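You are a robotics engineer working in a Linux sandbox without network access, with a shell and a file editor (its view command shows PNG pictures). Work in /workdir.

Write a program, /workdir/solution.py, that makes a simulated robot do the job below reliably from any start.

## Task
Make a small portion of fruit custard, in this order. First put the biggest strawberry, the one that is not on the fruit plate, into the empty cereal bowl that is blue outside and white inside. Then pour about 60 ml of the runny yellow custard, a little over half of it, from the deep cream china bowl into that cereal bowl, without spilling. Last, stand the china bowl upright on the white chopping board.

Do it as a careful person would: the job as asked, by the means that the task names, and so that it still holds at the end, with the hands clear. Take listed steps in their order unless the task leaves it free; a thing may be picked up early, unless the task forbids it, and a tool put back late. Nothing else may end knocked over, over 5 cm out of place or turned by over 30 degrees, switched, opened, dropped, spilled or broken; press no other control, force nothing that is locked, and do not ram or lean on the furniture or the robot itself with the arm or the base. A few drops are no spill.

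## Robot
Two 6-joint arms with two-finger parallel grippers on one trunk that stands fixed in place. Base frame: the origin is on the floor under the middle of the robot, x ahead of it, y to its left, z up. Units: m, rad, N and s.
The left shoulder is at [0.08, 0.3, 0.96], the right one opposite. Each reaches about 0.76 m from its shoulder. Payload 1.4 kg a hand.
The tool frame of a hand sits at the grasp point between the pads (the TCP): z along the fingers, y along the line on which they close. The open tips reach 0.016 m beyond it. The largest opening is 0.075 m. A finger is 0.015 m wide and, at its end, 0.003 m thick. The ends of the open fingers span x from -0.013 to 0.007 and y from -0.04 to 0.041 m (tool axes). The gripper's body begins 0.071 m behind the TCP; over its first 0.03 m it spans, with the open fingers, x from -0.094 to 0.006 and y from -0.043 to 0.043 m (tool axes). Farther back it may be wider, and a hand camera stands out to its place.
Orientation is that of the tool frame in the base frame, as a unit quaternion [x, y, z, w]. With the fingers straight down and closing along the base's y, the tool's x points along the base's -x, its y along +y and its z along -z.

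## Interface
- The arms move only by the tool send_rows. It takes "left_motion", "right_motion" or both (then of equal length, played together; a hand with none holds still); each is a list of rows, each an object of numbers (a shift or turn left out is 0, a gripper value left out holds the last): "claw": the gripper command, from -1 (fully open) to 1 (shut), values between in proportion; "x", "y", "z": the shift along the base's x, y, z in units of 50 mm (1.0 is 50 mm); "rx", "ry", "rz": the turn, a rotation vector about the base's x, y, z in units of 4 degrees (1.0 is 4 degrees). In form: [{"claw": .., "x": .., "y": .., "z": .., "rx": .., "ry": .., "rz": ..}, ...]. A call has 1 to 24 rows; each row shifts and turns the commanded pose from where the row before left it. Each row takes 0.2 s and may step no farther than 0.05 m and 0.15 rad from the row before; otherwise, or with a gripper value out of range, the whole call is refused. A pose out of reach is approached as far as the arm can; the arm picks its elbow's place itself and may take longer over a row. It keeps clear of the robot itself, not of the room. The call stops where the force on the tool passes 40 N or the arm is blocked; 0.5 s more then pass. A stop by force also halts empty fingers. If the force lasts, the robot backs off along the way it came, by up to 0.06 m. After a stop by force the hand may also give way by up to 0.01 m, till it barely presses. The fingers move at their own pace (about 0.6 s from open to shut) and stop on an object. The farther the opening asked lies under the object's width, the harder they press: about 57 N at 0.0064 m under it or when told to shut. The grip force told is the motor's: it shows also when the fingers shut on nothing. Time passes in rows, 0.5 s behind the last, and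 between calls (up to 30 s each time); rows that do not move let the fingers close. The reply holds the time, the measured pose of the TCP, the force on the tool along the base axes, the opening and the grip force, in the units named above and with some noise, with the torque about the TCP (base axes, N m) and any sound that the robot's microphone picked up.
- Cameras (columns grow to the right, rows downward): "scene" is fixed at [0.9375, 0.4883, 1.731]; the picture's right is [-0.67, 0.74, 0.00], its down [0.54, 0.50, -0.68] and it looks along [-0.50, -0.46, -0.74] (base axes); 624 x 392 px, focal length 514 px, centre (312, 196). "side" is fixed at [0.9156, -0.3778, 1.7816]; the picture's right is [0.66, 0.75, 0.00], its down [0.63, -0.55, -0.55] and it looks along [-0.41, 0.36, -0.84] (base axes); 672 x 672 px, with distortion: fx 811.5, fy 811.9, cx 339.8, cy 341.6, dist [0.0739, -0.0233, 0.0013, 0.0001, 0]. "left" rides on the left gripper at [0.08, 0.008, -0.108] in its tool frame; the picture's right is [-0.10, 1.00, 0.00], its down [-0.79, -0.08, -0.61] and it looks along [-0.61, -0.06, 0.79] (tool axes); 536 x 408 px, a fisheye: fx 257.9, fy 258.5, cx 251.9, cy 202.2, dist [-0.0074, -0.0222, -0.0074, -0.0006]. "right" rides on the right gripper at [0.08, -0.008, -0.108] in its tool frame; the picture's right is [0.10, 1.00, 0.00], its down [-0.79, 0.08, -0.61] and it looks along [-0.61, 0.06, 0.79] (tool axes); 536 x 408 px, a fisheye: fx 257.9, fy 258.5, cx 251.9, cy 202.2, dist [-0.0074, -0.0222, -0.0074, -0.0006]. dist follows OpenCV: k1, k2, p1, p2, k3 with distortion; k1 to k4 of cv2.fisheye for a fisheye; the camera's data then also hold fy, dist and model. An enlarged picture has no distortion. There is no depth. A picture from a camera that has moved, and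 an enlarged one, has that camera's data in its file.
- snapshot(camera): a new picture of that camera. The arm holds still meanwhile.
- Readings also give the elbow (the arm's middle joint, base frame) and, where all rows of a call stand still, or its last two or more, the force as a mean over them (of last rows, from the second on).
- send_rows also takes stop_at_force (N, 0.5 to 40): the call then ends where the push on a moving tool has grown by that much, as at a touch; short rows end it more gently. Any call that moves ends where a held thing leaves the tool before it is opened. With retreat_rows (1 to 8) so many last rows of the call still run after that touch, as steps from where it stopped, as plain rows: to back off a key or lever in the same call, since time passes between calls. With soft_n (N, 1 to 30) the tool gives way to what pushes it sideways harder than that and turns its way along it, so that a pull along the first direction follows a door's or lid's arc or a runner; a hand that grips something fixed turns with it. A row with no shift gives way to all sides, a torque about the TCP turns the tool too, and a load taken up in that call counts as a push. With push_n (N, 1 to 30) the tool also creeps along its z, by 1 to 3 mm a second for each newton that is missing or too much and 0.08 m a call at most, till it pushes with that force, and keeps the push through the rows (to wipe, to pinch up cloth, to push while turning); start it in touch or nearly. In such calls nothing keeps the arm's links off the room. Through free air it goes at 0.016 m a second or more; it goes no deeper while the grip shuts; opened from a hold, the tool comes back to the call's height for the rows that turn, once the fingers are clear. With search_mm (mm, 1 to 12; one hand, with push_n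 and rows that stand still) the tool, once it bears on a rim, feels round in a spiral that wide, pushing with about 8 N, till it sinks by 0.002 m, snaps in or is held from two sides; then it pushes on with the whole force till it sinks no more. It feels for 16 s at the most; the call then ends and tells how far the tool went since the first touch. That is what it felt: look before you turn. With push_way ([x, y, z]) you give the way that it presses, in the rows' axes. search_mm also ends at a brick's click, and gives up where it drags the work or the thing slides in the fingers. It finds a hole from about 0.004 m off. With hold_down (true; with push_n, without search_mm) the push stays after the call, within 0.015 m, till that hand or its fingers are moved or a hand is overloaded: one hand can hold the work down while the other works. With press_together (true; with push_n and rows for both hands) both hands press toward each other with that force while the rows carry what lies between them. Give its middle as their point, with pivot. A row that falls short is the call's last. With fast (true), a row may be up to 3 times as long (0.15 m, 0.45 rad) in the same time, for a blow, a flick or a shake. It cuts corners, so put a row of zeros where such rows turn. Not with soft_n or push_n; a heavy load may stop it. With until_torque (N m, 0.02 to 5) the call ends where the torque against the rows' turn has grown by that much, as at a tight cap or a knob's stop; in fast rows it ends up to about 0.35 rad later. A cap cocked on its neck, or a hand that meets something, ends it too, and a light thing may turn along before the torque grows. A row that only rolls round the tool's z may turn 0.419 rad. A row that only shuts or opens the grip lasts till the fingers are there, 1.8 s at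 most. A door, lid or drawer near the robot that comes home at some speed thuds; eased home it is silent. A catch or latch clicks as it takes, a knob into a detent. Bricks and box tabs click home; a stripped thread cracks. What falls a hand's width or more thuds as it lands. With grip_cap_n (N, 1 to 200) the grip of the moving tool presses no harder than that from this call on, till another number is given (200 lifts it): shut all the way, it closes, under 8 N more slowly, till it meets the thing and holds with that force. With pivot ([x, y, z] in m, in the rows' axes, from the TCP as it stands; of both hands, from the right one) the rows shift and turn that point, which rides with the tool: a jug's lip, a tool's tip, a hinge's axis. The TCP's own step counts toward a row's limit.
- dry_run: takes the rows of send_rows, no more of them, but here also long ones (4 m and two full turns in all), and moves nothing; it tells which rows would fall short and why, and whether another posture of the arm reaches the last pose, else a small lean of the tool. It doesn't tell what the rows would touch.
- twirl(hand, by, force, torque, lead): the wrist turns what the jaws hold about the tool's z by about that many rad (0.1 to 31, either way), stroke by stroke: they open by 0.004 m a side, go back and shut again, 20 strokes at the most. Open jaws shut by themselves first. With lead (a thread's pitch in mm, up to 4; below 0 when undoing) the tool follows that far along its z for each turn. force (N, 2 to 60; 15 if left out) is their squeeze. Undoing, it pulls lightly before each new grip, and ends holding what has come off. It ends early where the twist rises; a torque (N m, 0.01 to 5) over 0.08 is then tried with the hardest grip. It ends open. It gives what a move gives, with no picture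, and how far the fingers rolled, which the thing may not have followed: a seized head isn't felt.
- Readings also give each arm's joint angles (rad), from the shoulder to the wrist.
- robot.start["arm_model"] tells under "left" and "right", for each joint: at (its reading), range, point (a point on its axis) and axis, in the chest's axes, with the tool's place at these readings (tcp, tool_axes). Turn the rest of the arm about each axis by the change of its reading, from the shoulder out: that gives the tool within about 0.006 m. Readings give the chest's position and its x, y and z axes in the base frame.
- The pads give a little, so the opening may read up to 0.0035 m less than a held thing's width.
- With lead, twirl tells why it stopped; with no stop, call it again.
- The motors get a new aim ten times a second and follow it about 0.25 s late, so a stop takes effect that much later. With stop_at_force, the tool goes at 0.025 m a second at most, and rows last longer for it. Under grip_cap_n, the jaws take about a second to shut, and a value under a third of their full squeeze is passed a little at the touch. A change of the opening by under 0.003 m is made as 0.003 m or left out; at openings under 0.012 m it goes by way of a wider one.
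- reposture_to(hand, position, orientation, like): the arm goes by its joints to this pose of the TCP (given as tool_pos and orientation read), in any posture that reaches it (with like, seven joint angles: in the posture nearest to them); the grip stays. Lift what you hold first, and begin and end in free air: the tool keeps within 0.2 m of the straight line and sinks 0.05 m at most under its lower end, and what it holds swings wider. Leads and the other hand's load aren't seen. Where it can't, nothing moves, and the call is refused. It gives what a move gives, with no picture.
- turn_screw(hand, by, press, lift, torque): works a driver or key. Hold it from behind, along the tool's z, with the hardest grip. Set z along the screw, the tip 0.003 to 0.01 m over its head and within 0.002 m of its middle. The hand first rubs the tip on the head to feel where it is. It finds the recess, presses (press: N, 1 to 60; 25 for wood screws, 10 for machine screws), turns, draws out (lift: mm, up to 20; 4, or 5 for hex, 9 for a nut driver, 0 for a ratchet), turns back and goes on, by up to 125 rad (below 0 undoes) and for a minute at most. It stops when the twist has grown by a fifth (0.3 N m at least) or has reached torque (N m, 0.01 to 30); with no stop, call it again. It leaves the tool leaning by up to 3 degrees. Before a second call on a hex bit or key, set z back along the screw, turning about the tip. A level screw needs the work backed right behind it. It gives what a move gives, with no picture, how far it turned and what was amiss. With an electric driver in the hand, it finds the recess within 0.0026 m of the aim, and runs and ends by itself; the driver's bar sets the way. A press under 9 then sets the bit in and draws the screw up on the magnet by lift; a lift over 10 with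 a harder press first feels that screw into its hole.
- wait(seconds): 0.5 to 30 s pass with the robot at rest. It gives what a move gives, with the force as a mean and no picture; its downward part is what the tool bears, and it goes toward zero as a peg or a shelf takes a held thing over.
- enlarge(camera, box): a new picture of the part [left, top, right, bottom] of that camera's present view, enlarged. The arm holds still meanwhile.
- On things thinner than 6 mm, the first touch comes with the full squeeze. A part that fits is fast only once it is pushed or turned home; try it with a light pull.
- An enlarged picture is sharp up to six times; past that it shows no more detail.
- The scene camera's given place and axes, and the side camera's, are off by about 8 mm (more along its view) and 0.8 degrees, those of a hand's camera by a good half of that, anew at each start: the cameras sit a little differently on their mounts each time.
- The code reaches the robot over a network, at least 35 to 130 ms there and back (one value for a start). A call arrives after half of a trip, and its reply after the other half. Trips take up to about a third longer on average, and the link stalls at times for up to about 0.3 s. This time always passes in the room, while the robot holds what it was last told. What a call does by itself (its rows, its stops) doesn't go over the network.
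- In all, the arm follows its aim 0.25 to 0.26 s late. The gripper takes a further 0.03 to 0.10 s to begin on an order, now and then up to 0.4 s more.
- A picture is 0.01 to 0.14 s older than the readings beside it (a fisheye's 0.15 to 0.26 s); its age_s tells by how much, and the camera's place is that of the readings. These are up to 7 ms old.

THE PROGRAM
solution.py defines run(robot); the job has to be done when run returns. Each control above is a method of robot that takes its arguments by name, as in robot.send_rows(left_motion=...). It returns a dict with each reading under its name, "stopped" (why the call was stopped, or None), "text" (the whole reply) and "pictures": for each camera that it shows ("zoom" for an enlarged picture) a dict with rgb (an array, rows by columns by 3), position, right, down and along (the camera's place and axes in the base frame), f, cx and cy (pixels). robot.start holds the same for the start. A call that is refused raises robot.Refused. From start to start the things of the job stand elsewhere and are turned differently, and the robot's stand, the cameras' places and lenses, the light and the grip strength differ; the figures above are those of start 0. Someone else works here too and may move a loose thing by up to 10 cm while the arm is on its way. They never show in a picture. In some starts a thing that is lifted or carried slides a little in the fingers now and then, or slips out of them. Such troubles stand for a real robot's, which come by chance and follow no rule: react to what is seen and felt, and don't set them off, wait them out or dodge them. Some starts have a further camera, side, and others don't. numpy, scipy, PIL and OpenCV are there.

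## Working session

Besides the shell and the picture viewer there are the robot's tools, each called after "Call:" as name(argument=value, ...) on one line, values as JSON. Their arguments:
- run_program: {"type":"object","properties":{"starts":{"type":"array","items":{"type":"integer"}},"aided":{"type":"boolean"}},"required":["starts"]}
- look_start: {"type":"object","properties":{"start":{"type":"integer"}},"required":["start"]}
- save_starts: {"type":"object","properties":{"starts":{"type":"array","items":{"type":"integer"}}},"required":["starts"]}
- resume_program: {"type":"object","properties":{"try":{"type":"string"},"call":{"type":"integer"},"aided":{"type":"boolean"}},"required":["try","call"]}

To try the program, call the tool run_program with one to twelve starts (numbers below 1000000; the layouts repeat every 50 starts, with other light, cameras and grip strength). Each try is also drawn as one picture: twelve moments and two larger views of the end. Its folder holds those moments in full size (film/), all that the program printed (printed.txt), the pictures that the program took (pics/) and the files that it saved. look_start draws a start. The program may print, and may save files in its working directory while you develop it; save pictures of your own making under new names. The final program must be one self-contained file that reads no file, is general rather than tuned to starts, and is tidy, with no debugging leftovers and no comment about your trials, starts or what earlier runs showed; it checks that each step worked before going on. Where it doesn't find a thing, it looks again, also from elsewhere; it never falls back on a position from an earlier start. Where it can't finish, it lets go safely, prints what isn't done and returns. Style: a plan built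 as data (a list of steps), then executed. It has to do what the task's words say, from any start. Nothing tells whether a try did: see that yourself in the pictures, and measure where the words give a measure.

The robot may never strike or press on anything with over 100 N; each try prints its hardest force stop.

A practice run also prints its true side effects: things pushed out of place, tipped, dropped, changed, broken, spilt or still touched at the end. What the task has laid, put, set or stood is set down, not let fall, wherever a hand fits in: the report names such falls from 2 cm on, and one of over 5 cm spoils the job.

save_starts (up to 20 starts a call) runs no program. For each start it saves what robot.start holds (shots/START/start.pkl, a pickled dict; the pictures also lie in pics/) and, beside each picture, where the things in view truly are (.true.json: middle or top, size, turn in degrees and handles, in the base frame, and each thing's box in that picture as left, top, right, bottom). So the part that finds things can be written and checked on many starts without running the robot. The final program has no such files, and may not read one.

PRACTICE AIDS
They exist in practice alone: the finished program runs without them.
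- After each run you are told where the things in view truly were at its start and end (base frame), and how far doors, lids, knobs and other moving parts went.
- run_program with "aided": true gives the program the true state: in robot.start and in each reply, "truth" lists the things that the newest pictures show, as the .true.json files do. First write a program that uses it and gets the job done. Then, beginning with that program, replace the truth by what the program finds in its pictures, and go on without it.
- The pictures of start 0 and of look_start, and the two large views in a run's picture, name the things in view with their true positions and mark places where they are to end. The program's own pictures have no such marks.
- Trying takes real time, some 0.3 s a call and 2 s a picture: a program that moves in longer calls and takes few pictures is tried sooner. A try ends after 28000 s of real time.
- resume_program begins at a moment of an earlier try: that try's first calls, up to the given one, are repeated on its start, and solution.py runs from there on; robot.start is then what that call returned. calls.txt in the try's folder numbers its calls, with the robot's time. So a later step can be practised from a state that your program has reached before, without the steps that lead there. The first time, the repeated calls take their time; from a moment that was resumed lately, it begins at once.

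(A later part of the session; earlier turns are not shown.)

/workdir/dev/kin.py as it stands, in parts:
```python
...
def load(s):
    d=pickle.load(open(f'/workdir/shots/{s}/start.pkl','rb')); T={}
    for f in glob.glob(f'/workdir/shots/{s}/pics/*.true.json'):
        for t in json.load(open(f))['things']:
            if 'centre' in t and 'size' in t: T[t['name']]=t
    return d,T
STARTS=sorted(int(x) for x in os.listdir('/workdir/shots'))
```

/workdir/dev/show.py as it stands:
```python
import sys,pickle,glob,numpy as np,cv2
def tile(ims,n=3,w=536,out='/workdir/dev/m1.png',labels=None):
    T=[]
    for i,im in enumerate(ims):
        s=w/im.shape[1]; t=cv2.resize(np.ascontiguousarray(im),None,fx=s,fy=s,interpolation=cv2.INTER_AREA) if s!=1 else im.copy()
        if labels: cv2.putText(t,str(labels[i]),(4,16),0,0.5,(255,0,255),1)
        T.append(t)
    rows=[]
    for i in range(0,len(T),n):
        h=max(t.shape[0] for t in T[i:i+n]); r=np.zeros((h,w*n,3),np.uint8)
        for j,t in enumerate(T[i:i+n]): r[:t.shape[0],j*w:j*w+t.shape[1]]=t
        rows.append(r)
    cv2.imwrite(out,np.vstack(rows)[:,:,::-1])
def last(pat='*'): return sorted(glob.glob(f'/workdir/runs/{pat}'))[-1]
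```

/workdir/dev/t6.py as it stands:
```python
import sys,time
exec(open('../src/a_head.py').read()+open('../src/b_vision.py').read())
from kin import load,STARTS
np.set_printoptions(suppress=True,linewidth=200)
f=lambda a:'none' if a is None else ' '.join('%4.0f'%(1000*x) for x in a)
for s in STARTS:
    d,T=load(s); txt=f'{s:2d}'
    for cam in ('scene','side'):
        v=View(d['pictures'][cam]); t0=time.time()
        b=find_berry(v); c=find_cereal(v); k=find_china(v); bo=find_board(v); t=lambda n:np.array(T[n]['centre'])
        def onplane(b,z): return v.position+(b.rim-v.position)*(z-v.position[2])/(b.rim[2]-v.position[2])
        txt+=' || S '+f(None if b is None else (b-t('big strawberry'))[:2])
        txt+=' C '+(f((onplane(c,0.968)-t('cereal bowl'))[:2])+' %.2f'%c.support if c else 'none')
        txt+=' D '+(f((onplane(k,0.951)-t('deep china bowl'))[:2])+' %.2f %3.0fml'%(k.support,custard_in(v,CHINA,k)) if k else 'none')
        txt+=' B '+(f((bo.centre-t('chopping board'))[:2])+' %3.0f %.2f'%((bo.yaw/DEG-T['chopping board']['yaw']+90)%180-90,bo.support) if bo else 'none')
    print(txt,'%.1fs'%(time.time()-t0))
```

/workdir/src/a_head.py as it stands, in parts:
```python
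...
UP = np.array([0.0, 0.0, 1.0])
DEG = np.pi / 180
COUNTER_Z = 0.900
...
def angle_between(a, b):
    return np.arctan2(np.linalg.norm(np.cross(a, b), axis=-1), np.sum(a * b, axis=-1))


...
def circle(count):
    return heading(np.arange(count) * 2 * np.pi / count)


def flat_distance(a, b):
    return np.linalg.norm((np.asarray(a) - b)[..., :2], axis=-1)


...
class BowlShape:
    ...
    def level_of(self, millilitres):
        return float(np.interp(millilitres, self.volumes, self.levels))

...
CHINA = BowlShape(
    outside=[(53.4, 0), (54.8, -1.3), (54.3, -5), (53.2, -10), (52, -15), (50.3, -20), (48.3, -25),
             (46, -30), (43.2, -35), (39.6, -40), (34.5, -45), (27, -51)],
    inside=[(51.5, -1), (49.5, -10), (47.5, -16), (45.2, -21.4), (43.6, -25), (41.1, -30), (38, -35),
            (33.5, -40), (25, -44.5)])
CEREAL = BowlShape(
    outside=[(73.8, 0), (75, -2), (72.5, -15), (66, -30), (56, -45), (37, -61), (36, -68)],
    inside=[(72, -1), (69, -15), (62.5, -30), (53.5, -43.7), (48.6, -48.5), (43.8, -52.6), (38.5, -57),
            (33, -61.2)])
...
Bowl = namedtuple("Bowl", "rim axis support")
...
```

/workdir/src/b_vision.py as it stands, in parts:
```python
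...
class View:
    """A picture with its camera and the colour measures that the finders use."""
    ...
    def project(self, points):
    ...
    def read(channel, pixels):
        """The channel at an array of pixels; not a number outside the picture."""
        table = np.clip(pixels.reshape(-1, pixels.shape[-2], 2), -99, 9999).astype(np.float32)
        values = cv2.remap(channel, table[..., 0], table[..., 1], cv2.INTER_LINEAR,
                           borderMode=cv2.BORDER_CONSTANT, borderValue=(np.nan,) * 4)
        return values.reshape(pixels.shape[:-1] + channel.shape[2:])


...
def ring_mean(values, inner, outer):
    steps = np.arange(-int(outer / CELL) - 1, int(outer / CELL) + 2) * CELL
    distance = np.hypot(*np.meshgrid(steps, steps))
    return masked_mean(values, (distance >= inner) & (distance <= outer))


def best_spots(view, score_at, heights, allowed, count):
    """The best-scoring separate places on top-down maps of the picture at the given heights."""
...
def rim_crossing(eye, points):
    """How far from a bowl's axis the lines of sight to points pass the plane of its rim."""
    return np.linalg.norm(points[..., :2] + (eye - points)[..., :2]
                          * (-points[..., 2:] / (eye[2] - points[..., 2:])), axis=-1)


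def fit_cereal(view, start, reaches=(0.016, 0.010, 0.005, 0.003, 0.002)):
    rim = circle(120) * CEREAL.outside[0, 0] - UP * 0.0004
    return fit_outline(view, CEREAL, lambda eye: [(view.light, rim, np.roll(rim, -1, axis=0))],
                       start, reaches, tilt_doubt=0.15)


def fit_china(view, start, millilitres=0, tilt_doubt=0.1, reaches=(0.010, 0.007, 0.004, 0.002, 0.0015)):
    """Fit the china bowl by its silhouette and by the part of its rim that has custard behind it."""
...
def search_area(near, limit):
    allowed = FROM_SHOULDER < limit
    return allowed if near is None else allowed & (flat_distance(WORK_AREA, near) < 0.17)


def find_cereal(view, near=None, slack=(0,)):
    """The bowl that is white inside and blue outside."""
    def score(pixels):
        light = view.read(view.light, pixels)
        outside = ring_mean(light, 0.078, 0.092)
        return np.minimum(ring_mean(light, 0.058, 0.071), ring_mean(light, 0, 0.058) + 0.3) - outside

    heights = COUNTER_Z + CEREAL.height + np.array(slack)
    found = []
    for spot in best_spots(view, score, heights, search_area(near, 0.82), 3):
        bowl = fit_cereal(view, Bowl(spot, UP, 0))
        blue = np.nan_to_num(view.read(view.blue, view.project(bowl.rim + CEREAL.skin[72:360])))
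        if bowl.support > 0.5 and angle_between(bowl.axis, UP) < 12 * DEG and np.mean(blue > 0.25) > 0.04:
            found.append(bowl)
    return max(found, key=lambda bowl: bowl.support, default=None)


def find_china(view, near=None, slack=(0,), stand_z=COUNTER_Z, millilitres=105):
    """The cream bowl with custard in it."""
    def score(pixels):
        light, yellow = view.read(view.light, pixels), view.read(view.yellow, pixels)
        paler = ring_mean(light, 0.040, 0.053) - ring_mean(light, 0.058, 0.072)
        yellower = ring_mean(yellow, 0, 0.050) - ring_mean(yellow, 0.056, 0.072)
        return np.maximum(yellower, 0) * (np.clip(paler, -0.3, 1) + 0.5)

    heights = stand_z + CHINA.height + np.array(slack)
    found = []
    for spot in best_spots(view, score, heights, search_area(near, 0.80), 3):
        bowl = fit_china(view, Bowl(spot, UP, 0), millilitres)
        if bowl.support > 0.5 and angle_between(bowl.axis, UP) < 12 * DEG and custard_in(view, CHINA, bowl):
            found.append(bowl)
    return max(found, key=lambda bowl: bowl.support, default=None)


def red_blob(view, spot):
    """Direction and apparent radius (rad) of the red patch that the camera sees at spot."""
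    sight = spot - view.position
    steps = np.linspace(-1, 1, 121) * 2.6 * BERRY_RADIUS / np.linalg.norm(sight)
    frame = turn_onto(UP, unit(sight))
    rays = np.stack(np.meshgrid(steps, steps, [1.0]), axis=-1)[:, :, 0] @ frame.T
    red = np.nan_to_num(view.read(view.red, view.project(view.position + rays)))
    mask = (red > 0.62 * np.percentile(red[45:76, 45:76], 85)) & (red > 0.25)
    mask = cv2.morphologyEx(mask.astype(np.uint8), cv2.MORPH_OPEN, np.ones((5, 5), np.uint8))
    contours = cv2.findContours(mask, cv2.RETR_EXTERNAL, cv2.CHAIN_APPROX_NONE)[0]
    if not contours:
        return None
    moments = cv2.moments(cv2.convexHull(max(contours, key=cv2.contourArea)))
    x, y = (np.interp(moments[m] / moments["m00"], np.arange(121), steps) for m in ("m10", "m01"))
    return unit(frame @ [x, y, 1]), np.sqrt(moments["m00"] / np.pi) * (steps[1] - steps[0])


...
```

View /workdir/dev/m1.png

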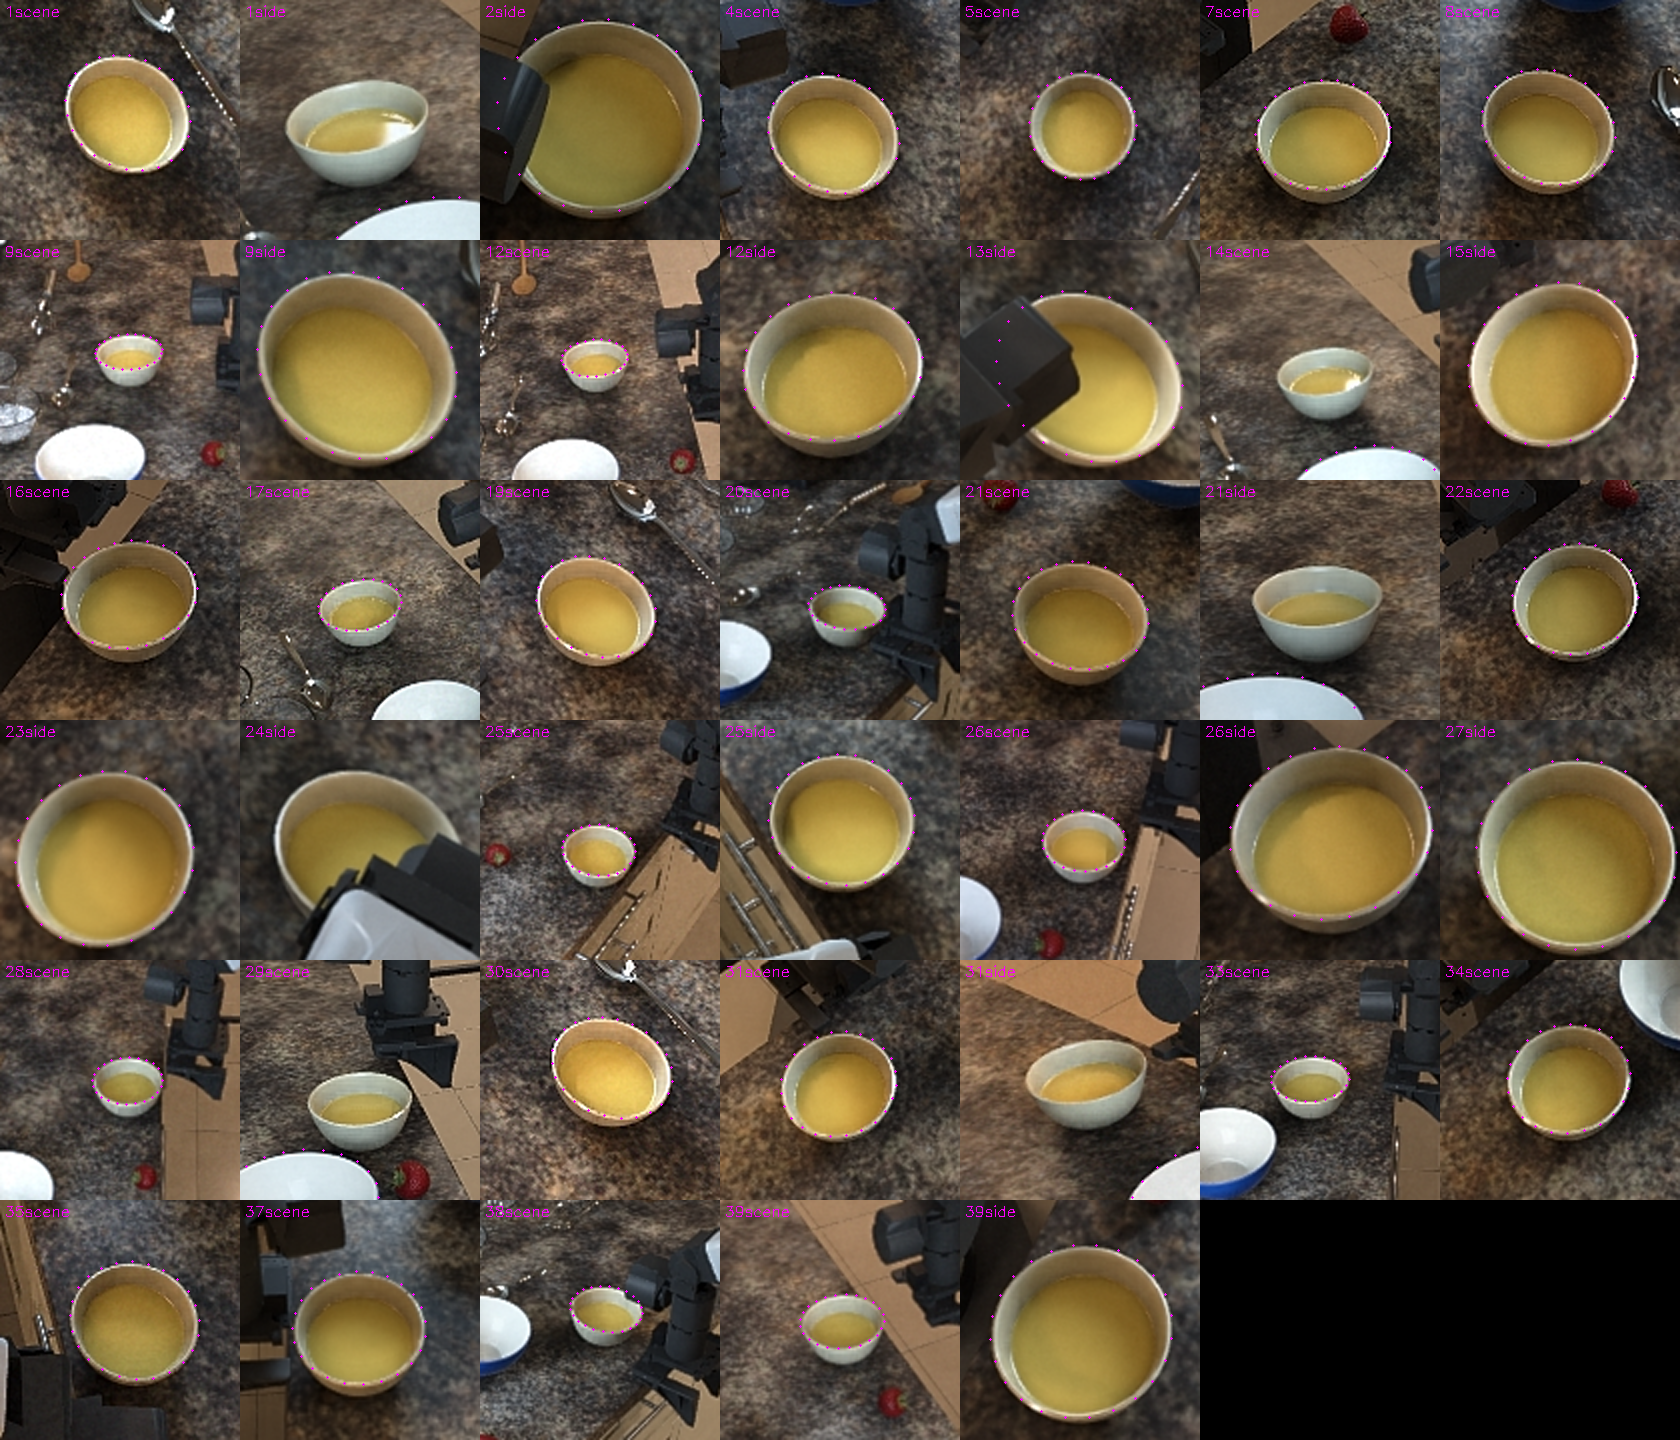

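```bash
cd /workdir/dev; python - <<'EOF'
import re
p='../src/b_vision.py'; s=open(p).read()
a=s.index('def find_china'); b=s.index('def red_blob')
s=s[:a]+'''def find_china(view, near=None, slack=(0,), stand_z=COUNTER_Z, millilitres=105):
    """The cream bowl with custard in it."""
    def score(pixels):
        yellow = view.read(view.yellow, pixels)
        return ring_mean(yellow, 0, 0.028) - np.maximum(ring_mean(yellow, 0.056, 0.072), 0.1)

    def holds_custard(bowl):
        pool = bowl.rim + circle(40) * np.linspace(0, 0.04, 9)[:, None, None]
        return np.mean(np.nan_to_num(view.read(view.yellow, view.project(pool))) > 0.3) > 0.2

    sunk = UP * CHINA.level_of(millilitres) / 2
    heights = stand_z + CHINA.height + np.array(slack)
    found = []
    for spot in best_spots(view, score, heights + sunk[2], search_area(near, 0.80), 3):
        bowl = fit_china(view, Bowl(spot - sunk, UP, 0), millilitres)
        if stands_upright(bowl, spot) and holds_custard(bowl):
            found.append(bowl)
    return max(found, key=lambda bowl: bowl.support, default=None)


'''+s[b:]
s=s.replace('''def find_cereal(view''','''def stands_upright(bowl, spot):
    return bowl.support > 0.55 and angle_between(bowl.axis, UP) < 12 * DEG and abs(bowl.rim[2] - spot[2]) < 0.08


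def find_cereal(view''')
s=s.replace('''        if bowl.support > 0.5 and angle_between(bowl.axis, UP) < 12 * DEG and np.mean(blue > 0.25) > 0.04:''','''        if stands_upright(bowl, spot) and np.mean(blue > 0.25) > 0.04:''')
open(p,'w').write(s)
EOF
python t6.py
```

```text
 0 || S   -6   -4 C   -7   -4 1.00 D   -8   -6 0.97 103ml B  -10   -1   1 0.93 || S    2    3 C   -0    7 1.00 D   -1    5 0.98 106ml B   -2   11   1 1.14 0.5s
 1 || S    7    4 C   12    8 1.00 D   12    5 1.00   0ml B   12   11   0 0.96 || S   -1   -8 C   -2   -9 1.00 D   -1  -11 0.87 106ml B    0   -9   0 1.03 0.5s
 2 || S    4    9 C    2    5 1.00 D   -0    5 0.89 103ml B    5    6   0 0.90 || S   -4    8 C   -2    8 0.97 D   -3    6 0.79   0ml B   -3   10   0 1.15 0.5s
 3 || S   19   20 C   13   18 1.00 D   15   22 0.97 104ml B   20   18  -2 0.74 || S   10   -6 C    8   -5 1.00 D    4   -6 0.97 102ml B   12   -6  -2 0.95 0.5s
 4 || S  -10   -7 C   -8   -5 0.99 D  -10   -5 1.00   0ml B   -4    1   0 1.10 || S  -10    3 C   -8    6 1.00 D   -9    4 1.00 103ml B   -8    9   0 1.15 0.5s
 5 || S    2   -6 C    2   -2 0.98 D    1   -1 1.00   0ml B    3   -1   0 1.06 || S    7   10 C    9   10 1.00 D   10    8 1.00 101ml B    7   15   0 1.01 0.5s
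 6 || S  -12    1 C  -17    0 1.00 D  -15    2 0.99  96ml B  -13   -6  -2 0.81 || S    4   -3 C    2   -2 1.00 D    4   -3 0.95 104ml B   -1   -2   1 0.81 0.5s
 7 || S   10  -15 C    8  -10 1.00 D    8   -7 1.00   0ml B   13  -14   1 0.70 || S    1   -3 C   -1   -2 1.00 D   -0   -1 0.99 104ml B    5   -2  -2 0.92 0.5s
 8 || S  -13   -8 C none D  -12   -1 0.98   0ml B  -17   -7   0 1.03 || S   -2   -4 C   -3   -4 1.00 D   -5   -4 0.99 110ml B   -1   -3   0 1.26 0.5s
 9 || S   -8  -21 C   -9  -26 1.00 D  -12  -31 0.97   0ml B   -3  -20  -1 1.29 || S   -2   -6 C   -3   -1 0.88 D   -3    1 1.00   0ml B   -3   -4  -1 1.09 0.5s
10 || S   -3    8 C   -2    5 1.00 D   -2    4 1.00 103ml B   -5    6   1 0.89 || S    9   -1 C    9    0 0.81 D    8   -0 1.00 100ml B   11    2   1 1.09 0.5s
11 || S   24    5 C   17    2 1.00 D   24    9 0.99 102ml B   21   -1   0 0.95 || S  -17   -2 C  -13    1 1.00 D  -12   -1 0.95 107ml B  -15    3   0 1.22 0.5s
12 || S    6  -12 C    9   -9 1.00 D   12  -19 0.98   0ml B    7   -7   0 1.14 || S   -2  -11 C   -2   -7 1.00 D   -3   -5 0.98   0ml B    3  -11   0 1.04 0.5s
13 || S    1   -7 C   -0   -5 0.98 D   -8   -4 1.00 106ml B   10   -6  -1 0.94 || S   -4  -12 C   -2   -7 1.00 D   -2   -7 0.76   0ml B   -2   -6  -1 0.92 0.5s
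14 || S    9   14 C    2   13 1.00 D    5   19 0.88   0ml B    5   11   1 0.98 || S   -3   -4 C   -2   -6 1.00 D   -3   -8 1.00 105ml B   -3   -5   1 0.99 0.5s
15 || S   13   13 C    8   13 1.00 D   14   15 1.00 101ml B    4   13   3 0.95 || S    3  -12 C   -3  -10 1.00 D   -4   -5 1.00   0ml B    0  -15   0 1.09 0.5s
16 || S    0    9 C    2   12 0.96 D   -1   12 0.96   0ml B    3   15  -1 0.94 || S  -11   -3 C  -13   -3 1.00 D  -14   -2 0.93 105ml B   -9   -5  -1 0.86 0.5s
17 || S    6    1 C    4    2 1.00 D    5    3 0.96   0ml B    6    3   0 1.05 || S  -11    6 C   -9    5 1.00 D  -11    6 0.99 102ml B   -6    3   0 1.18 0.5s
18 || S   21    9 C   15    9 1.00 D   17   14 1.00 100ml B   15    3   1 0.78 || S    2    3 C   -0    2 1.00 D   -2    0 1.00 106ml B    3    3   1 1.18 0.5s
19 || S  -10    8 C   -1    9 0.99 D   -6    2 1.00   0ml B   -2   14   0 1.10 || S   -4    8 C   -6    4 1.00 D   -6    6 0.98 103ml B   -2    6   0 1.30 0.5s
20 || S  -17   11 C  -13    8 1.00 D  -14    5 0.89   0ml B  -12   12  -2 0.85 || S   -7    4 C   -7    0 1.00 D   -9   -1 1.00 104ml B   -4    4   1 1.24 0.5s
21 || S    2  -16 C    0  -17 0.97 D   -0  -10 0.96   0ml B    5  -22   0 0.81 || S    1   -7 C    2  -12 1.00 D    2  -15 0.98 105ml B    1   -6   0 1.20 0.5s
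22 || S    3   12 C    4   15 0.82 D    4   13 1.00   0ml B    3   23   0 1.02 || S    8   10 C    7    6 1.00 D    4    5 0.99 103ml B   11   11   0 1.06 0.5s
23 || S   -9  -10 C   -8  -13 1.00 D  -14  -19 1.00 103ml B   -4  -12  -1 1.37 || S   -4  -14 C   -3  -13 1.00 D   -3  -13 1.00   0ml B   -4  -16  -1 1.16 0.5s
24 || S   15    9 C   11    6 1.00 D   11    8 1.00 102ml B   17    2   1 0.97 || S   -5   -8 C   -1   -6 1.00 D none B    1   -6   1 0.76 0.5s
25 || S   -7   17 C  -10   14 1.00 D   -3   18 1.00   0ml B   -4    3   1 0.73 || S   11   13 C   11   18 0.97 D   11   16 1.00   0ml B   44    7   1 0.67 0.5s
26 || S   -6   -2 C   -0   -1 1.00 D   -1   -6 1.00   0ml B   -3    3   1 1.08 || S   -1    8 C   -0   10 1.00 D   -2    9 0.98   0ml B    1   11   1 1.13 0.5s
27 || S    3    5 C    0    3 1.00 D   -0    4 0.99 103ml B    5    6   0 0.83 || S   14   -4 C   12   -1 1.00 D    9    0 0.98   0ml B   21   -2  -3 0.92 0.5s
28 || S  -13   -0 C   -6   -2 1.00 D  -10   -6 1.00   0ml B   -5    3   1 1.06 || S  -11   -2 C  -10    2 0.97 D   -8   -0 1.00 104ml B  -13    3   1 1.22 0.5s
29 || S    6   26 C    5   21 1.00 D    8   27 1.00 104ml B    5   19   0 0.66 || S   -8    3 C   -5    9 0.80 D   -5    6 0.99 100ml B   -7   11   0 0.99 0.5s
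30 || S   20    2 C   23    4 0.97 D   20    5 1.00   0ml B   28    4  -1 1.12 || S   -7    2 C   -5    3 0.71 D   -5    0 0.98 102ml B   -8    8   2 0.93 0.5s
31 || S    3   -5 C    1   -6 1.00 D   -1   -3 1.00   0ml B    2   -8   0 1.00 || S  -18   -6 C  -13   -9 1.00 D  -17  -12 0.98 103ml B   -6   -8   0 1.12 0.5s
33 || S   12    2 C   17   -2 1.00 D   18  -10 0.97   0ml B   13    2   1 1.04 || S   -3  -16 C   -4  -21 1.00 D   -5  -24 0.99 105ml B   -3  -18   1 1.25 0.6s
34 || S    1    5 C    1    6 1.00 D    1    8 0.97   0ml B    2    4   0 1.06 || S   10    9 C   10    7 1.00 D   11    8 0.90 103ml B   10    4   0 1.10 0.6s
35 || S    8   -7 C    8   -1 0.97 D   12    1 1.00   0ml B   10   -5   1 1.10 || S   13   10 C   17    8 1.00 D   17    8 1.00 104ml B   18   11   1 1.05 0.5s
36 || S   -9   -9 C  -11   -7 1.00 D  -12   -7 0.91 103ml B   -8  -10   0 1.03 || S    7   -7 C    9   -6 1.00 D   11   -8 1.00 106ml B    8   -6   0 0.99 0.5s
37 || S   -5   -4 C none D   -2   -2 0.96   0ml B   -8    3   0 1.00 || S   -1    2 C   -3    0 1.00 D   -3   -1 0.92 101ml B    0   -1   0 1.04 0.6s
38 || S    9  -16 C   14  -24 1.00 D   14  -30 0.91   0ml B   11  -13  -1 0.80 || S    4   -2 C    3   -4 1.00 D    2   -4 1.00 105ml B    7   -5  -1 1.26 0.6s
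39 || S    2    1 C    0   -2 1.00 D   -2   -1 0.98   0ml B    4   -2  -1 1.00 || S    3   -8 C    1   -4 0.88 D    1   -3 1.00   0ml B    4   -6  -1 1.03 0.5s
```

```bash
cd /workdir/dev; cat > t8.py <<'EOF'
exec(open('../src/a_head.py').read()+open('../src/b_vision.py').read())
from kin import load,STARTS
from show import tile
ims=[]
for s in STARTS:
    d,T=load(s)
    for cam in ('scene','side'):
        v=View(d['pictures'][cam]); t=np.array(T['cereal bowl']['centre']); t[2]=0.968
        def score(pixels):
            light = v.read(v.light, pixels)
            outside = ring_mean(light, 0.078, 0.092)
            return np.minimum(ring_mean(light, 0.058, 0.071), ring_mean(light, 0, 0.058) + 0.3) - outside
        txt=''
        for spot in best_spots(v,score,[0.968],search_area(None,0.82),3):
            b=fit_cereal(v,Bowl(spot,UP,0))
            wall=CEREAL.skin[72:]; vis=rim_crossing(v.position-b.rim,wall)>CEREAL.radius+0.002
            blue=np.nan_to_num(v.read(v.blue,v.project(b.rim+wall)))[vis]
            txt+=' | %.2f sup %.2f tilt %2.0f dz %4.0f n %3d blue %.2f'%(flat_distance(spot,t),b.support,angle_between(b.axis,UP)/DEG,1000*(b.rim[2]-0.968),vis.sum(),np.percentile(blue,75) if vis.any() else -9)
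        print(s,cam[:2],txt)
        if s in (8,37) and cam=='scene': ims.append(d['pictures'][cam]['rgb'])
tile(ims,n=2,w=700)
EOF
python t8.py
```

```text
0 sc  | 0.01 sup 1.00 tilt  1 dz   15 n 113 blue 0.62 | 0.31 sup 0.42 tilt 24 dz  510 n  55 blue 0.06 | 0.30 sup 0.28 tilt 13 dz  221 n 147 blue -0.29
0 si  | 0.01 sup 1.00 tilt  1 dz    5 n  27 blue 0.39 | 0.29 sup 0.33 tilt 18 dz   68 n  98 blue -0.54 | 0.42 sup 0.00 tilt  0 dz    0 n  58 blue -0.40
1 sc  | 0.01 sup 1.00 tilt  2 dz   17 n  75 blue 0.40 | 0.36 sup 0.46 tilt  7 dz  -38 n 169 blue 0.39 | 0.31 sup 0.51 tilt 15 dz   67 n 130 blue -0.09
1 si  | 0.01 sup 1.00 tilt  1 dz   -1 n 194 blue 0.64 | 0.42 sup 0.46 tilt  6 dz   81 n 268 blue -0.06 | 0.34 sup 0.25 tilt  6 dz   17 n 169 blue -0.02
2 sc  | 0.00 sup 1.00 tilt  1 dz    5 n  66 blue 0.58 | 0.31 sup 0.30 tilt  5 dz   -3 n 145 blue -0.67 | 0.62 sup 0.42 tilt 15 dz  150 n 235 blue -0.36
2 si  | 0.35 sup 0.26 tilt 13 dz  -74 n 183 blue 0.24 | 0.01 sup 0.97 tilt  1 dz    8 n  80 blue 0.45 | 0.80 sup 0.22 tilt  9 dz  262 n 243 blue -0.53
3 sc  | 0.02 sup 1.00 tilt  1 dz   -5 n 131 blue 0.64 | 0.20 sup 0.46 tilt 11 dz   22 n 155 blue -0.13 | 0.49 sup 0.38 tilt 15 dz  -36 n 241 blue -0.25
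3 si  | 0.01 sup 1.00 tilt  1 dz    7 n 120 blue 0.52 | 0.48 sup 0.30 tilt  6 dz   88 n 230 blue -0.09 | 0.56 sup 0.33 tilt  7 dz   78 n 253 blue -0.16
4 sc  | 0.01 sup 0.99 tilt  2 dz    4 n 125 blue 0.51 | 0.69 sup 0.26 tilt 19 dz  287 n 236 blue -0.48 | 0.33 sup 0.64 tilt 14 dz  -61 n 157 blue -0.05
4 si  | 0.01 sup 1.00 tilt  1 dz   13 n 114 blue 0.52 | 0.23 sup 0.41 tilt 14 dz  -25 n  74 blue -0.41 | 0.26 sup 0.33 tilt  7 dz   68 n 145 blue -0.03
5 sc  | 0.00 sup 0.98 tilt  1 dz    8 n  49 blue 0.24 | 0.61 sup 0.33 tilt  8 dz  154 n 201 blue -0.09 | 0.26 sup 0.27 tilt 22 dz  506 n  30 blue -0.14
5 si  | 0.02 sup 1.00 tilt  0 dz   17 n 131 blue 0.60 | 0.39 sup 0.00 tilt  0 dz    0 n 128 blue 0.10 | 0.44 sup 0.39 tilt  3 dz   54 n 178 blue -0.10
6 sc  | 0.02 sup 1.00 tilt  1 dz   -4 n 201 blue 0.59 | 0.34 sup 0.34 tilt  7 dz   48 n 113 blue -0.31 | 0.65 sup 0.57 tilt 14 dz  227 n 291 blue -0.17
6 si  | 0.00 sup 1.00 tilt  1 dz   -2 n 155 blue 0.64 | 0.41 sup 0.33 tilt  6 dz  -17 n 232 blue -0.52 | 0.34 sup 0.45 tilt 23 dz  467 n  89 blue 0.04
7 sc  | 0.01 sup 1.00 tilt  0 dz   -4 n 140 blue 0.48 | 0.47 sup 0.56 tilt  6 dz   77 n 266 blue -0.19 | 0.21 sup 0.33 tilt  9 dz   33 n 157 blue -0.29
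7 si  | 0.00 sup 1.00 tilt  2 dz   -6 n 142 blue 0.62 | 0.15 sup 0.40 tilt  8 dz   28 n 185 blue 0.03 | 0.27 sup 0.22 tilt 17 dz  135 n 167 blue -0.06
8 sc  | 0.40 sup 0.29 tilt 11 dz  -47 n 122 blue -0.61 | 0.29 sup 0.69 tilt 12 dz  -42 n 146 blue -0.12 | 0.37 sup 0.45 tilt  5 dz   63 n 223 blue 0.19
8 si  | 0.01 sup 1.00 tilt  1 dz    9 n   8 blue 0.27 | 0.30 sup 0.33 tilt  8 dz   97 n  95 blue -0.15 | 0.42 sup 0.12 tilt  8 dz  -59 n  88 blue -0.27
9 sc  | 0.03 sup 1.00 tilt  2 dz   12 n 187 blue 0.60 | 0.47 sup 0.32 tilt 13 dz  -33 n 157 blue 0.13 | 0.69 sup 0.18 tilt  4 dz    7 n  57 blue 0.00
9 si  | 0.31 sup 0.49 tilt  5 dz   42 n 205 blue 0.19 | 0.00 sup 0.88 tilt  1 dz   -4 n 133 blue 0.52 | 0.37 sup 0.27 tilt  2 dz   22 n  73 blue -0.58
10 sc  | 0.01 sup 1.00 tilt  2 dz   -0 n 109 blue 0.63 | 0.59 sup 0.00 tilt  0 dz    0 n  53 blue 0.00 | 0.60 sup 0.35 tilt 11 dz  -64 n 118 blue 0.06
10 si  | 0.01 sup 0.81 tilt  1 dz    4 n 108 blue 0.51 | 0.40 sup 0.28 tilt  7 dz   97 n 183 blue -0.40 | 0.51 sup 0.36 tilt 10 dz  -90 n 210 blue -0.39
11 sc  | 0.02 sup 1.00 tilt  1 dz   -6 n 143 blue 0.63 | 0.50 sup 0.19 tilt  6 dz -280 n 132 blue -0.59 | 0.33 sup 0.30 tilt 21 dz  205 n 177 blue -0.29
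11 si  | 0.02 sup 1.00 tilt  1 dz    4 n  22 blue 0.34 | 0.42 sup 0.33 tilt  7 dz -184 n 106 blue -0.47 | 0.36 sup 0.25 tilt 21 dz  449 n  57 blue -0.03
12 sc  | 0.01 sup 1.00 tilt  2 dz   10 n 162 blue 0.61 | 0.52 sup 0.35 tilt 13 dz  -72 n 252 blue -0.41 | 0.39 sup 0.40 tilt  8 dz   -7 n 214 blue -0.30
12 si  | 0.00 sup 1.00 tilt  1 dz   -0 n 138 blue 0.52 | 0.61 sup 0.34 tilt  8 dz   68 n 242 blue -0.14 | 0.52 sup 0.31 tilt  5 dz    0 n 227 blue -0.16
13 sc  | 0.00 sup 0.98 tilt  1 dz    4 n  30 blue 0.41 | 0.67 sup 0.31 tilt 17 dz  120 n 214 blue -0.19 | 0.30 sup 0.24 tilt 16 dz  448 n  68 blue 0.03
13 si  | 0.01 sup 1.00 tilt  0 dz    8 n 110 blue 0.50 | 0.36 sup 0.29 tilt 27 dz  196 n 143 blue 0.00 | 0.28 sup 0.33 tilt  9 dz  -70 n 184 blue 0.55
14 sc  | 0.01 sup 1.00 tilt  1 dz   -9 n 189 blue 0.64 | 0.57 sup 0.18 tilt  4 dz    7 n 100 blue 0.00 | 0.40 sup 0.51 tilt  6 dz   81 n 270 blue -0.17
14 si  | 0.00 sup 1.00 tilt  1 dz    5 n 179 blue 0.59 | 0.39 sup 0.24 tilt  1 dz   -9 n 175 blue -0.04 | 0.37 sup 0.28 tilt 22 dz   75 n  50 blue -0.19
15 sc  | 0.02 sup 1.00 tilt  2 dz   10 n  12 blue 0.44 | 0.29 sup 0.28 tilt 20 dz  481 n  44 blue 0.02 | 0.53 sup 0.22 tilt 20 dz  287 n 123 blue 0.03
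15 si  | 0.01 sup 1.00 tilt  2 dz  -15 n  23 blue 0.30 | 0.62 sup 0.29 tilt 23 dz  607 n 144 blue -0.31 | 0.56 sup 0.15 tilt  2 dz  -36 n 117 blue -0.17
16 sc  | 0.01 sup 0.96 tilt  2 dz    3 n 151 blue 0.49 | 0.53 sup 0.57 tilt 12 dz  116 n 271 blue -0.20 | 0.26 sup 0.47 tilt 11 dz   -5 n  98 blue -0.15
16 si  | 0.02 sup 1.00 tilt  2 dz   -7 n 127 blue 0.64 | 0.55 sup 0.00 tilt  0 dz    0 n  90 blue -0.03 | 0.28 sup 0.31 tilt  9 dz   14 n 144 blue -0.19
17 sc  | 0.01 sup 1.00 tilt  1 dz   -2 n 146 blue 0.62 | 0.50 sup 0.41 tilt  5 dz  129 n 226 blue -0.16 | 0.31 sup 0.40 tilt  8 dz   89 n 142 blue -0.06
17 si  | 0.01 sup 1.00 tilt  1 dz    0 n  81 blue 0.59 | 0.42 sup 0.25 tilt 10 dz   17 n  90 blue -0.32 | 0.48 sup 0.45 tilt 10 dz  -66 n 136 blue -0.11
18 sc  | 0.02 sup 1.00 tilt  2 dz  -13 n 149 blue 0.61 | 0.17 sup 0.33 tilt 10 dz  118 n 174 blue -0.30 | 0.19 sup 0.37 tilt 15 dz  119 n 193 blue -0.12
18 si  | 0.01 sup 1.00 tilt  1 dz   12 n  24 blue 0.27 | 0.32 sup 0.32 tilt 17 dz  -61 n  64 blue -0.38 | 0.59 sup 0.22 tilt 26 dz  262 n 176 blue -0.15
19 sc  | 0.01 sup 0.99 tilt  2 dz   21 n 157 blue 0.50 | 0.32 sup 0.38 tilt 16 dz   92 n  58 blue 0.16 | 0.56 sup 0.33 tilt 13 dz  128 n 189 blue -0.39
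19 si  | 0.01 sup 1.00 tilt  1 dz   -2 n  68 blue 0.59 | 0.28 sup 0.30 tilt  4 dz  -12 n 140 blue -0.24 | 0.46 sup 0.24 tilt  6 dz  186 n 186 blue -0.07
20 sc  | 0.01 sup 1.00 tilt  0 dz   21 n 182 blue 0.56 | 0.19 sup 0.72 tilt  8 dz   47 n 206 blue -0.03 | 0.36 sup 0.39 tilt  5 dz   50 n  67 blue -0.16
20 si  | 0.01 sup 1.00 tilt  2 dz    4 n 139 blue 0.62 | 0.26 sup 0.36 tilt 12 dz  -15 n 160 blue -0.69 | 0.21 sup 0.45 tilt  5 dz  -18 n 188 blue -0.10
21 sc  | 0.50 sup 0.57 tilt 12 dz  137 n 280 blue -0.26 | 0.32 sup 0.54 tilt  6 dz   46 n 161 blue -0.40 | 0.02 sup 0.97 tilt  1 dz  -11 n 182 blue 0.43
21 si  | 0.01 sup 1.00 tilt  1 dz    7 n 220 blue 0.65 | 0.44 sup 0.51 tilt 10 dz  124 n 289 blue -0.27 | 0.55 sup 0.40 tilt  7 dz   93 n 297 blue 0.13
22 sc  | 0.01 sup 0.82 tilt  2 dz   10 n  68 blue 0.39 | 0.23 sup 0.29 tilt 10 dz   -8 n 135 blue -0.19 | 0.63 sup 0.40 tilt  7 dz   62 n 239 blue -0.15
22 si  | 0.01 sup 1.00 tilt  1 dz    7 n 106 blue 0.63 | 0.24 sup 0.28 tilt 17 dz  127 n 125 blue -0.16 | 0.21 sup 0.30 tilt 30 dz  286 n 130 blue -0.20
23 sc  | 0.02 sup 1.00 tilt  1 dz   18 n  30 blue 0.44 | 0.28 sup 0.42 tilt 13 dz  -99 n 119 blue -0.28 | 0.30 sup 0.36 tilt 12 dz   70 n 111 blue -0.06
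23 si  | 0.02 sup 1.00 tilt  2 dz   -2 n  53 blue 0.39 | 0.30 sup 0.00 tilt  0 dz    0 n 139 blue 0.12 | 0.31 sup 0.28 tilt 19 dz   67 n  61 blue -0.23
24 sc  | 0.01 sup 1.00 tilt  1 dz    1 n  54 blue 0.54 | 0.18 sup 0.33 tilt  5 dz  -33 n 109 blue -0.21 | 0.20 sup 0.42 tilt 15 dz   94 n 122 blue -0.23
24 si  | 0.01 sup 1.00 tilt  0 dz    7 n 105 blue 0.50 | 0.59 sup 0.32 tilt 12 dz  -39 n 179 blue -0.14 | 0.34 sup 0.26 tilt 10 dz  221 n 125 blue 0.08
25 sc  | 0.02 sup 1.00 tilt  0 dz    2 n 141 blue 0.54 | 0.56 sup 0.34 tilt  2 dz  -51 n 158 blue -0.60 | 0.66 sup 0.36 tilt  2 dz   41 n 192 blue -0.50
25 si  | 0.02 sup 0.97 tilt  2 dz    4 n 130 blue 0.51 | 0.31 sup 0.33 tilt 13 dz   96 n 143 blue 0.09 | 0.26 sup 0.41 tilt 10 dz  -18 n 182 blue 0.36
26 sc  | 0.00 sup 1.00 tilt  0 dz   26 n 101 blue 0.60 | 0.56 sup 0.39 tilt 26 dz  408 n 176 blue -0.51 | 0.38 sup 0.38 tilt 24 dz   98 n   7 blue -0.56
26 si  | 0.01 sup 1.00 tilt  1 dz    8 n  72 blue 0.41 | 0.50 sup 0.20 tilt 12 dz -148 n 106 blue -0.32 | 0.31 sup 0.27 tilt  3 dz   15 n 136 blue -0.56
27 sc  | 0.00 sup 1.00 tilt  2 dz   -0 n 141 blue 0.64 | 0.57 sup 0.16 tilt  5 dz  -35 n  79 blue 0.00 | 0.40 sup 0.50 tilt 13 dz   64 n 226 blue -0.08
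27 si  | 0.01 sup 1.00 tilt  1 dz   -0 n  59 blue 0.37 | 0.66 sup 0.29 tilt  7 dz -205 n 234 blue -0.40 | 0.58 sup 0.28 tilt  4 dz  135 n 215 blue -0.17
28 sc  | 0.01 sup 1.00 tilt  2 dz   22 n 117 blue 0.60 | 0.47 sup 0.26 tilt  6 dz  -20 n  32 blue 0.15 | 0.62 sup 0.28 tilt  8 dz   -2 n 213 blue -0.51
28 si  | 0.01 sup 0.97 tilt  2 dz   -0 n  47 blue 0.41 | 0.30 sup 0.33 tilt 11 dz   76 n  61 blue -0.25 | 0.28 sup 0.44 tilt 21 dz   79 n   7 blue -0.05
29 sc  | 0.02 sup 1.00 tilt  0 dz   -5 n 193 blue 0.64 | 0.55 sup 0.28 tilt 12 dz   28 n 296 blue -0.40 | 0.40 sup 0.38 tilt  3 dz  -49 n 280 blue -0.41
29 si  | 0.01 sup 0.80 tilt  1 dz    7 n 171 blue 0.54 | 0.53 sup 0.28 tilt 15 dz  289 n 267 blue -0.04 | 0.21 sup 0.34 tilt 25 dz  -43 n 134 blue -0.33
30 sc  | 0.03 sup 0.97 tilt  1 dz    3 n 141 blue 0.46 | 0.21 sup 0.46 tilt 21 dz   54 n  60 blue 0.07 | 0.35 sup 0.42 tilt 13 dz  -68 n 213 blue 0.50
30 si  | 0.55 sup 0.42 tilt  6 dz  127 n 295 blue -0.22 | 0.01 sup 0.71 tilt  2 dz    3 n 189 blue 0.50 | 0.21 sup 0.41 tilt  7 dz   39 n 210 blue -0.33
31 sc  | 0.01 sup 1.00 tilt  1 dz    4 n  56 blue 0.26 | 0.19 sup 0.43 tilt 18 dz   82 n 102 blue -0.27 | 0.75 sup 0.25 tilt 15 dz  139 n 237 blue -0.39
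31 si  | 0.02 sup 1.00 tilt  2 dz    1 n 180 blue 0.62 | 0.44 sup 0.39 tilt  6 dz   36 n 206 blue -0.17 | 0.18 sup 0.36 tilt  3 dz  -28 n 180 blue -0.21
33 sc  | 0.02 sup 1.00 tilt  1 dz   23 n 175 blue 0.59 | 0.51 sup 0.26 tilt 16 dz  261 n 245 blue -0.49 | 0.17 sup 0.68 tilt 13 dz  -35 n 200 blue -0.11
33 si  | 0.02 sup 1.00 tilt  2 dz    4 n 157 blue 0.63 | 0.31 sup 0.38 tilt  5 dz   46 n 151 blue -0.04 | 0.26 sup 0.28 tilt 21 dz  208 n 183 blue -0.16
34 sc  | 0.01 sup 1.00 tilt  1 dz   -1 n  73 blue 0.34 | 0.62 sup 0.40 tilt  5 dz   58 n 241 blue -0.30 | 0.18 sup 0.30 tilt 15 dz  -27 n 136 blue -0.24
34 si  | 0.01 sup 1.00 tilt  2 dz   -6 n  76 blue 0.58 | 0.29 sup 0.21 tilt 11 dz  148 n  52 blue -0.47 | 0.40 sup 0.38 tilt 38 dz   83 n  10 blue 0.05
35 sc  | 0.01 sup 0.97 tilt  2 dz   -9 n 112 blue 0.49 | 0.34 sup 0.56 tilt 12 dz  -33 n 192 blue 0.22 | 0.42 sup 0.24 tilt  9 dz    2 n   0 blue -9.00
35 si  | 0.02 sup 1.00 tilt  1 dz   12 n 122 blue 0.59 | 0.46 sup 0.30 tilt  4 dz  -89 n 149 blue -0.74 | 0.56 sup 0.32 tilt  3 dz  -54 n 184 blue -0.38
36 sc  | 0.01 sup 1.00 tilt  2 dz   -5 n  76 blue 0.61 | 0.22 sup 0.30 tilt 10 dz    2 n 124 blue -0.15 | 0.56 sup 0.13 tilt  6 dz   29 n 113 blue -0.04
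36 si  | 0.01 sup 1.00 tilt  1 dz    8 n 149 blue 0.60 | 0.38 sup 0.00 tilt  0 dz    0 n 145 blue 0.14 | 0.46 sup 0.27 tilt  7 dz   62 n 200 blue -0.11
37 sc  | 0.39 sup 0.33 tilt 11 dz   28 n 165 blue -0.30 | 0.35 sup 0.68 tilt 12 dz  -20 n 157 blue -0.17 | 0.71 sup 0.21 tilt 14 dz  383 n 244 blue -0.18
37 si  | 0.00 sup 1.00 tilt  1 dz    5 n 193 blue 0.59 | 0.42 sup 0.33 tilt 21 dz  -96 n 208 blue -0.85 | 0.47 sup 0.25 tilt 11 dz  256 n 236 blue -0.87
38 sc  | 0.03 sup 1.00 tilt  2 dz   27 n 179 blue 0.56 | 0.38 sup 0.52 tilt  8 dz   27 n  56 blue -0.12 | 0.22 sup 0.68 tilt 17 dz  -66 n 192 blue -0.08
38 si  | 0.00 sup 1.00 tilt  2 dz   -2 n  56 blue 0.59 | 0.24 sup 0.29 tilt  9 dz   19 n 110 blue -0.21 | 0.40 sup 0.42 tilt  5 dz  -20 n  89 blue -0.10
39 sc  | 0.00 sup 1.00 tilt  1 dz    8 n  88 blue 0.59 | 0.58 sup 0.30 tilt  4 dz   47 n 123 blue 0.04 | 0.39 sup 0.29 tilt 16 dz  496 n  47 blue -0.01
39 si  | 0.01 sup 0.88 tilt  2 dz   -4 n  67 blue 0.45 | 0.50 sup 0.25 tilt 21 dz  114 n 169 blue -0.52 | 0.26 sup 0.15 tilt  4 dz   30 n 145 blue 0.39
```

View /workdir/dev/m1.png

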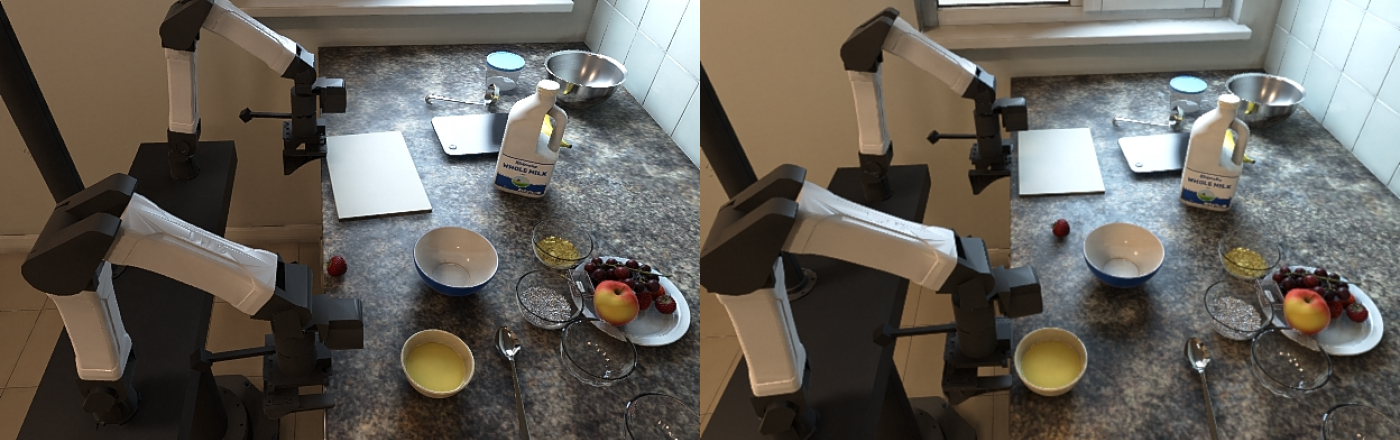

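```bash
cd /workdir/dev; python - <<'EOF'
p='../src/b_vision.py'; s=open(p).read()
a=s.index('def find_cereal'); b=s.index('def find_china')
s=s[:a]+'''def find_cereal(view, near=None, slack=(0,)):
    """The bowl that is white inside and blue outside."""
    def score(pixels):
        light, blue = view.read(view.light, pixels), np.clip(view.read(view.blue, pixels) - 0.1, 0, 0.3)
        paler = np.minimum(ring_mean(light, 0.058, 0.071), ring_mean(light, 0, 0.058) + 0.3)
        bluer = ring_mean(blue, 0.075, 0.092) - 2 * ring_mean(blue, 0, 0.072)
        return paler - ring_mean(light, 0.078, 0.092) + 12 * bluer

    def blue_outside(bowl):
        wall = CEREAL.skin[rim_crossing(view.position - bowl.rim, CEREAL.skin) > CEREAL.radius + 0.002]
        blue = view.read(view.blue, view.project(bowl.rim + wall)) if len(wall) else wall
        blue = blue[np.isfinite(blue)]
        return np.mean(blue > 0.15) > 0.25 if len(blue) > 20 else bowl.support > 0.75

    heights = COUNTER_Z + CEREAL.height + np.array(slack)
    found = []
    for spot in best_spots(view, score, heights, search_area(near, 0.82), 3):
        bowl = fit_cereal(view, Bowl(spot, UP, 0))
        if stands_upright(bowl, spot) and blue_outside(bowl):
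            found.append(bowl)
    return max(found, key=lambda bowl: bowl.support, default=None)


'''+s[b:]
open(p,'w').write(s)
EOF
python t6.py | cut -c1-200 | awk '{print}' | grep -E "none|^ 8|^37|^ 2|^21"; python t6.py | grep -o "C .\{14\}" | awk '{print $4}' | sort | head
```

```text
 2 || S    4    9 C    2    5 1.00 D   -0    5 0.89 103ml B    5    6   0 0.90 || S   -4    8 C   -2    8 0.97 D   -3    6 0.79   0ml B   -3   10   0 1.15 0.6s
 8 || S  -13   -8 C  -15   -3 0.78 D  -12   -1 0.98   0ml B  -17   -7   0 1.03 || S   -2   -4 C   -3   -4 1.00 D   -5   -4 0.99 110ml B   -1   -3   0 1.26 0.5s
21 || S    2  -16 C    0  -17 0.97 D   -0  -10 0.96   0ml B    5  -22   0 0.81 || S    1   -7 C    2  -12 1.00 D    2  -15 0.98 105ml B    1   -6   0 1.20 0.5s
24 || S   15    9 C   11    6 1.00 D   11    8 1.00 102ml B   17    2   1 0.97 || S   -5   -8 C   -1   -6 1.00 D none B    1   -6   1 0.76 0.5s
37 || S   -5   -4 C   -3    4 0.78 D   -2   -2 0.96   0ml B   -8    3   0 1.00 || S   -1    2 C   -3    0 1.00 D   -3   -1 0.92 101ml B    0   -1   0 1.04 0.6s
0.71
0.78
0.78
0.80
0.81
0.82
0.88
0.89
0.96
0.97
```

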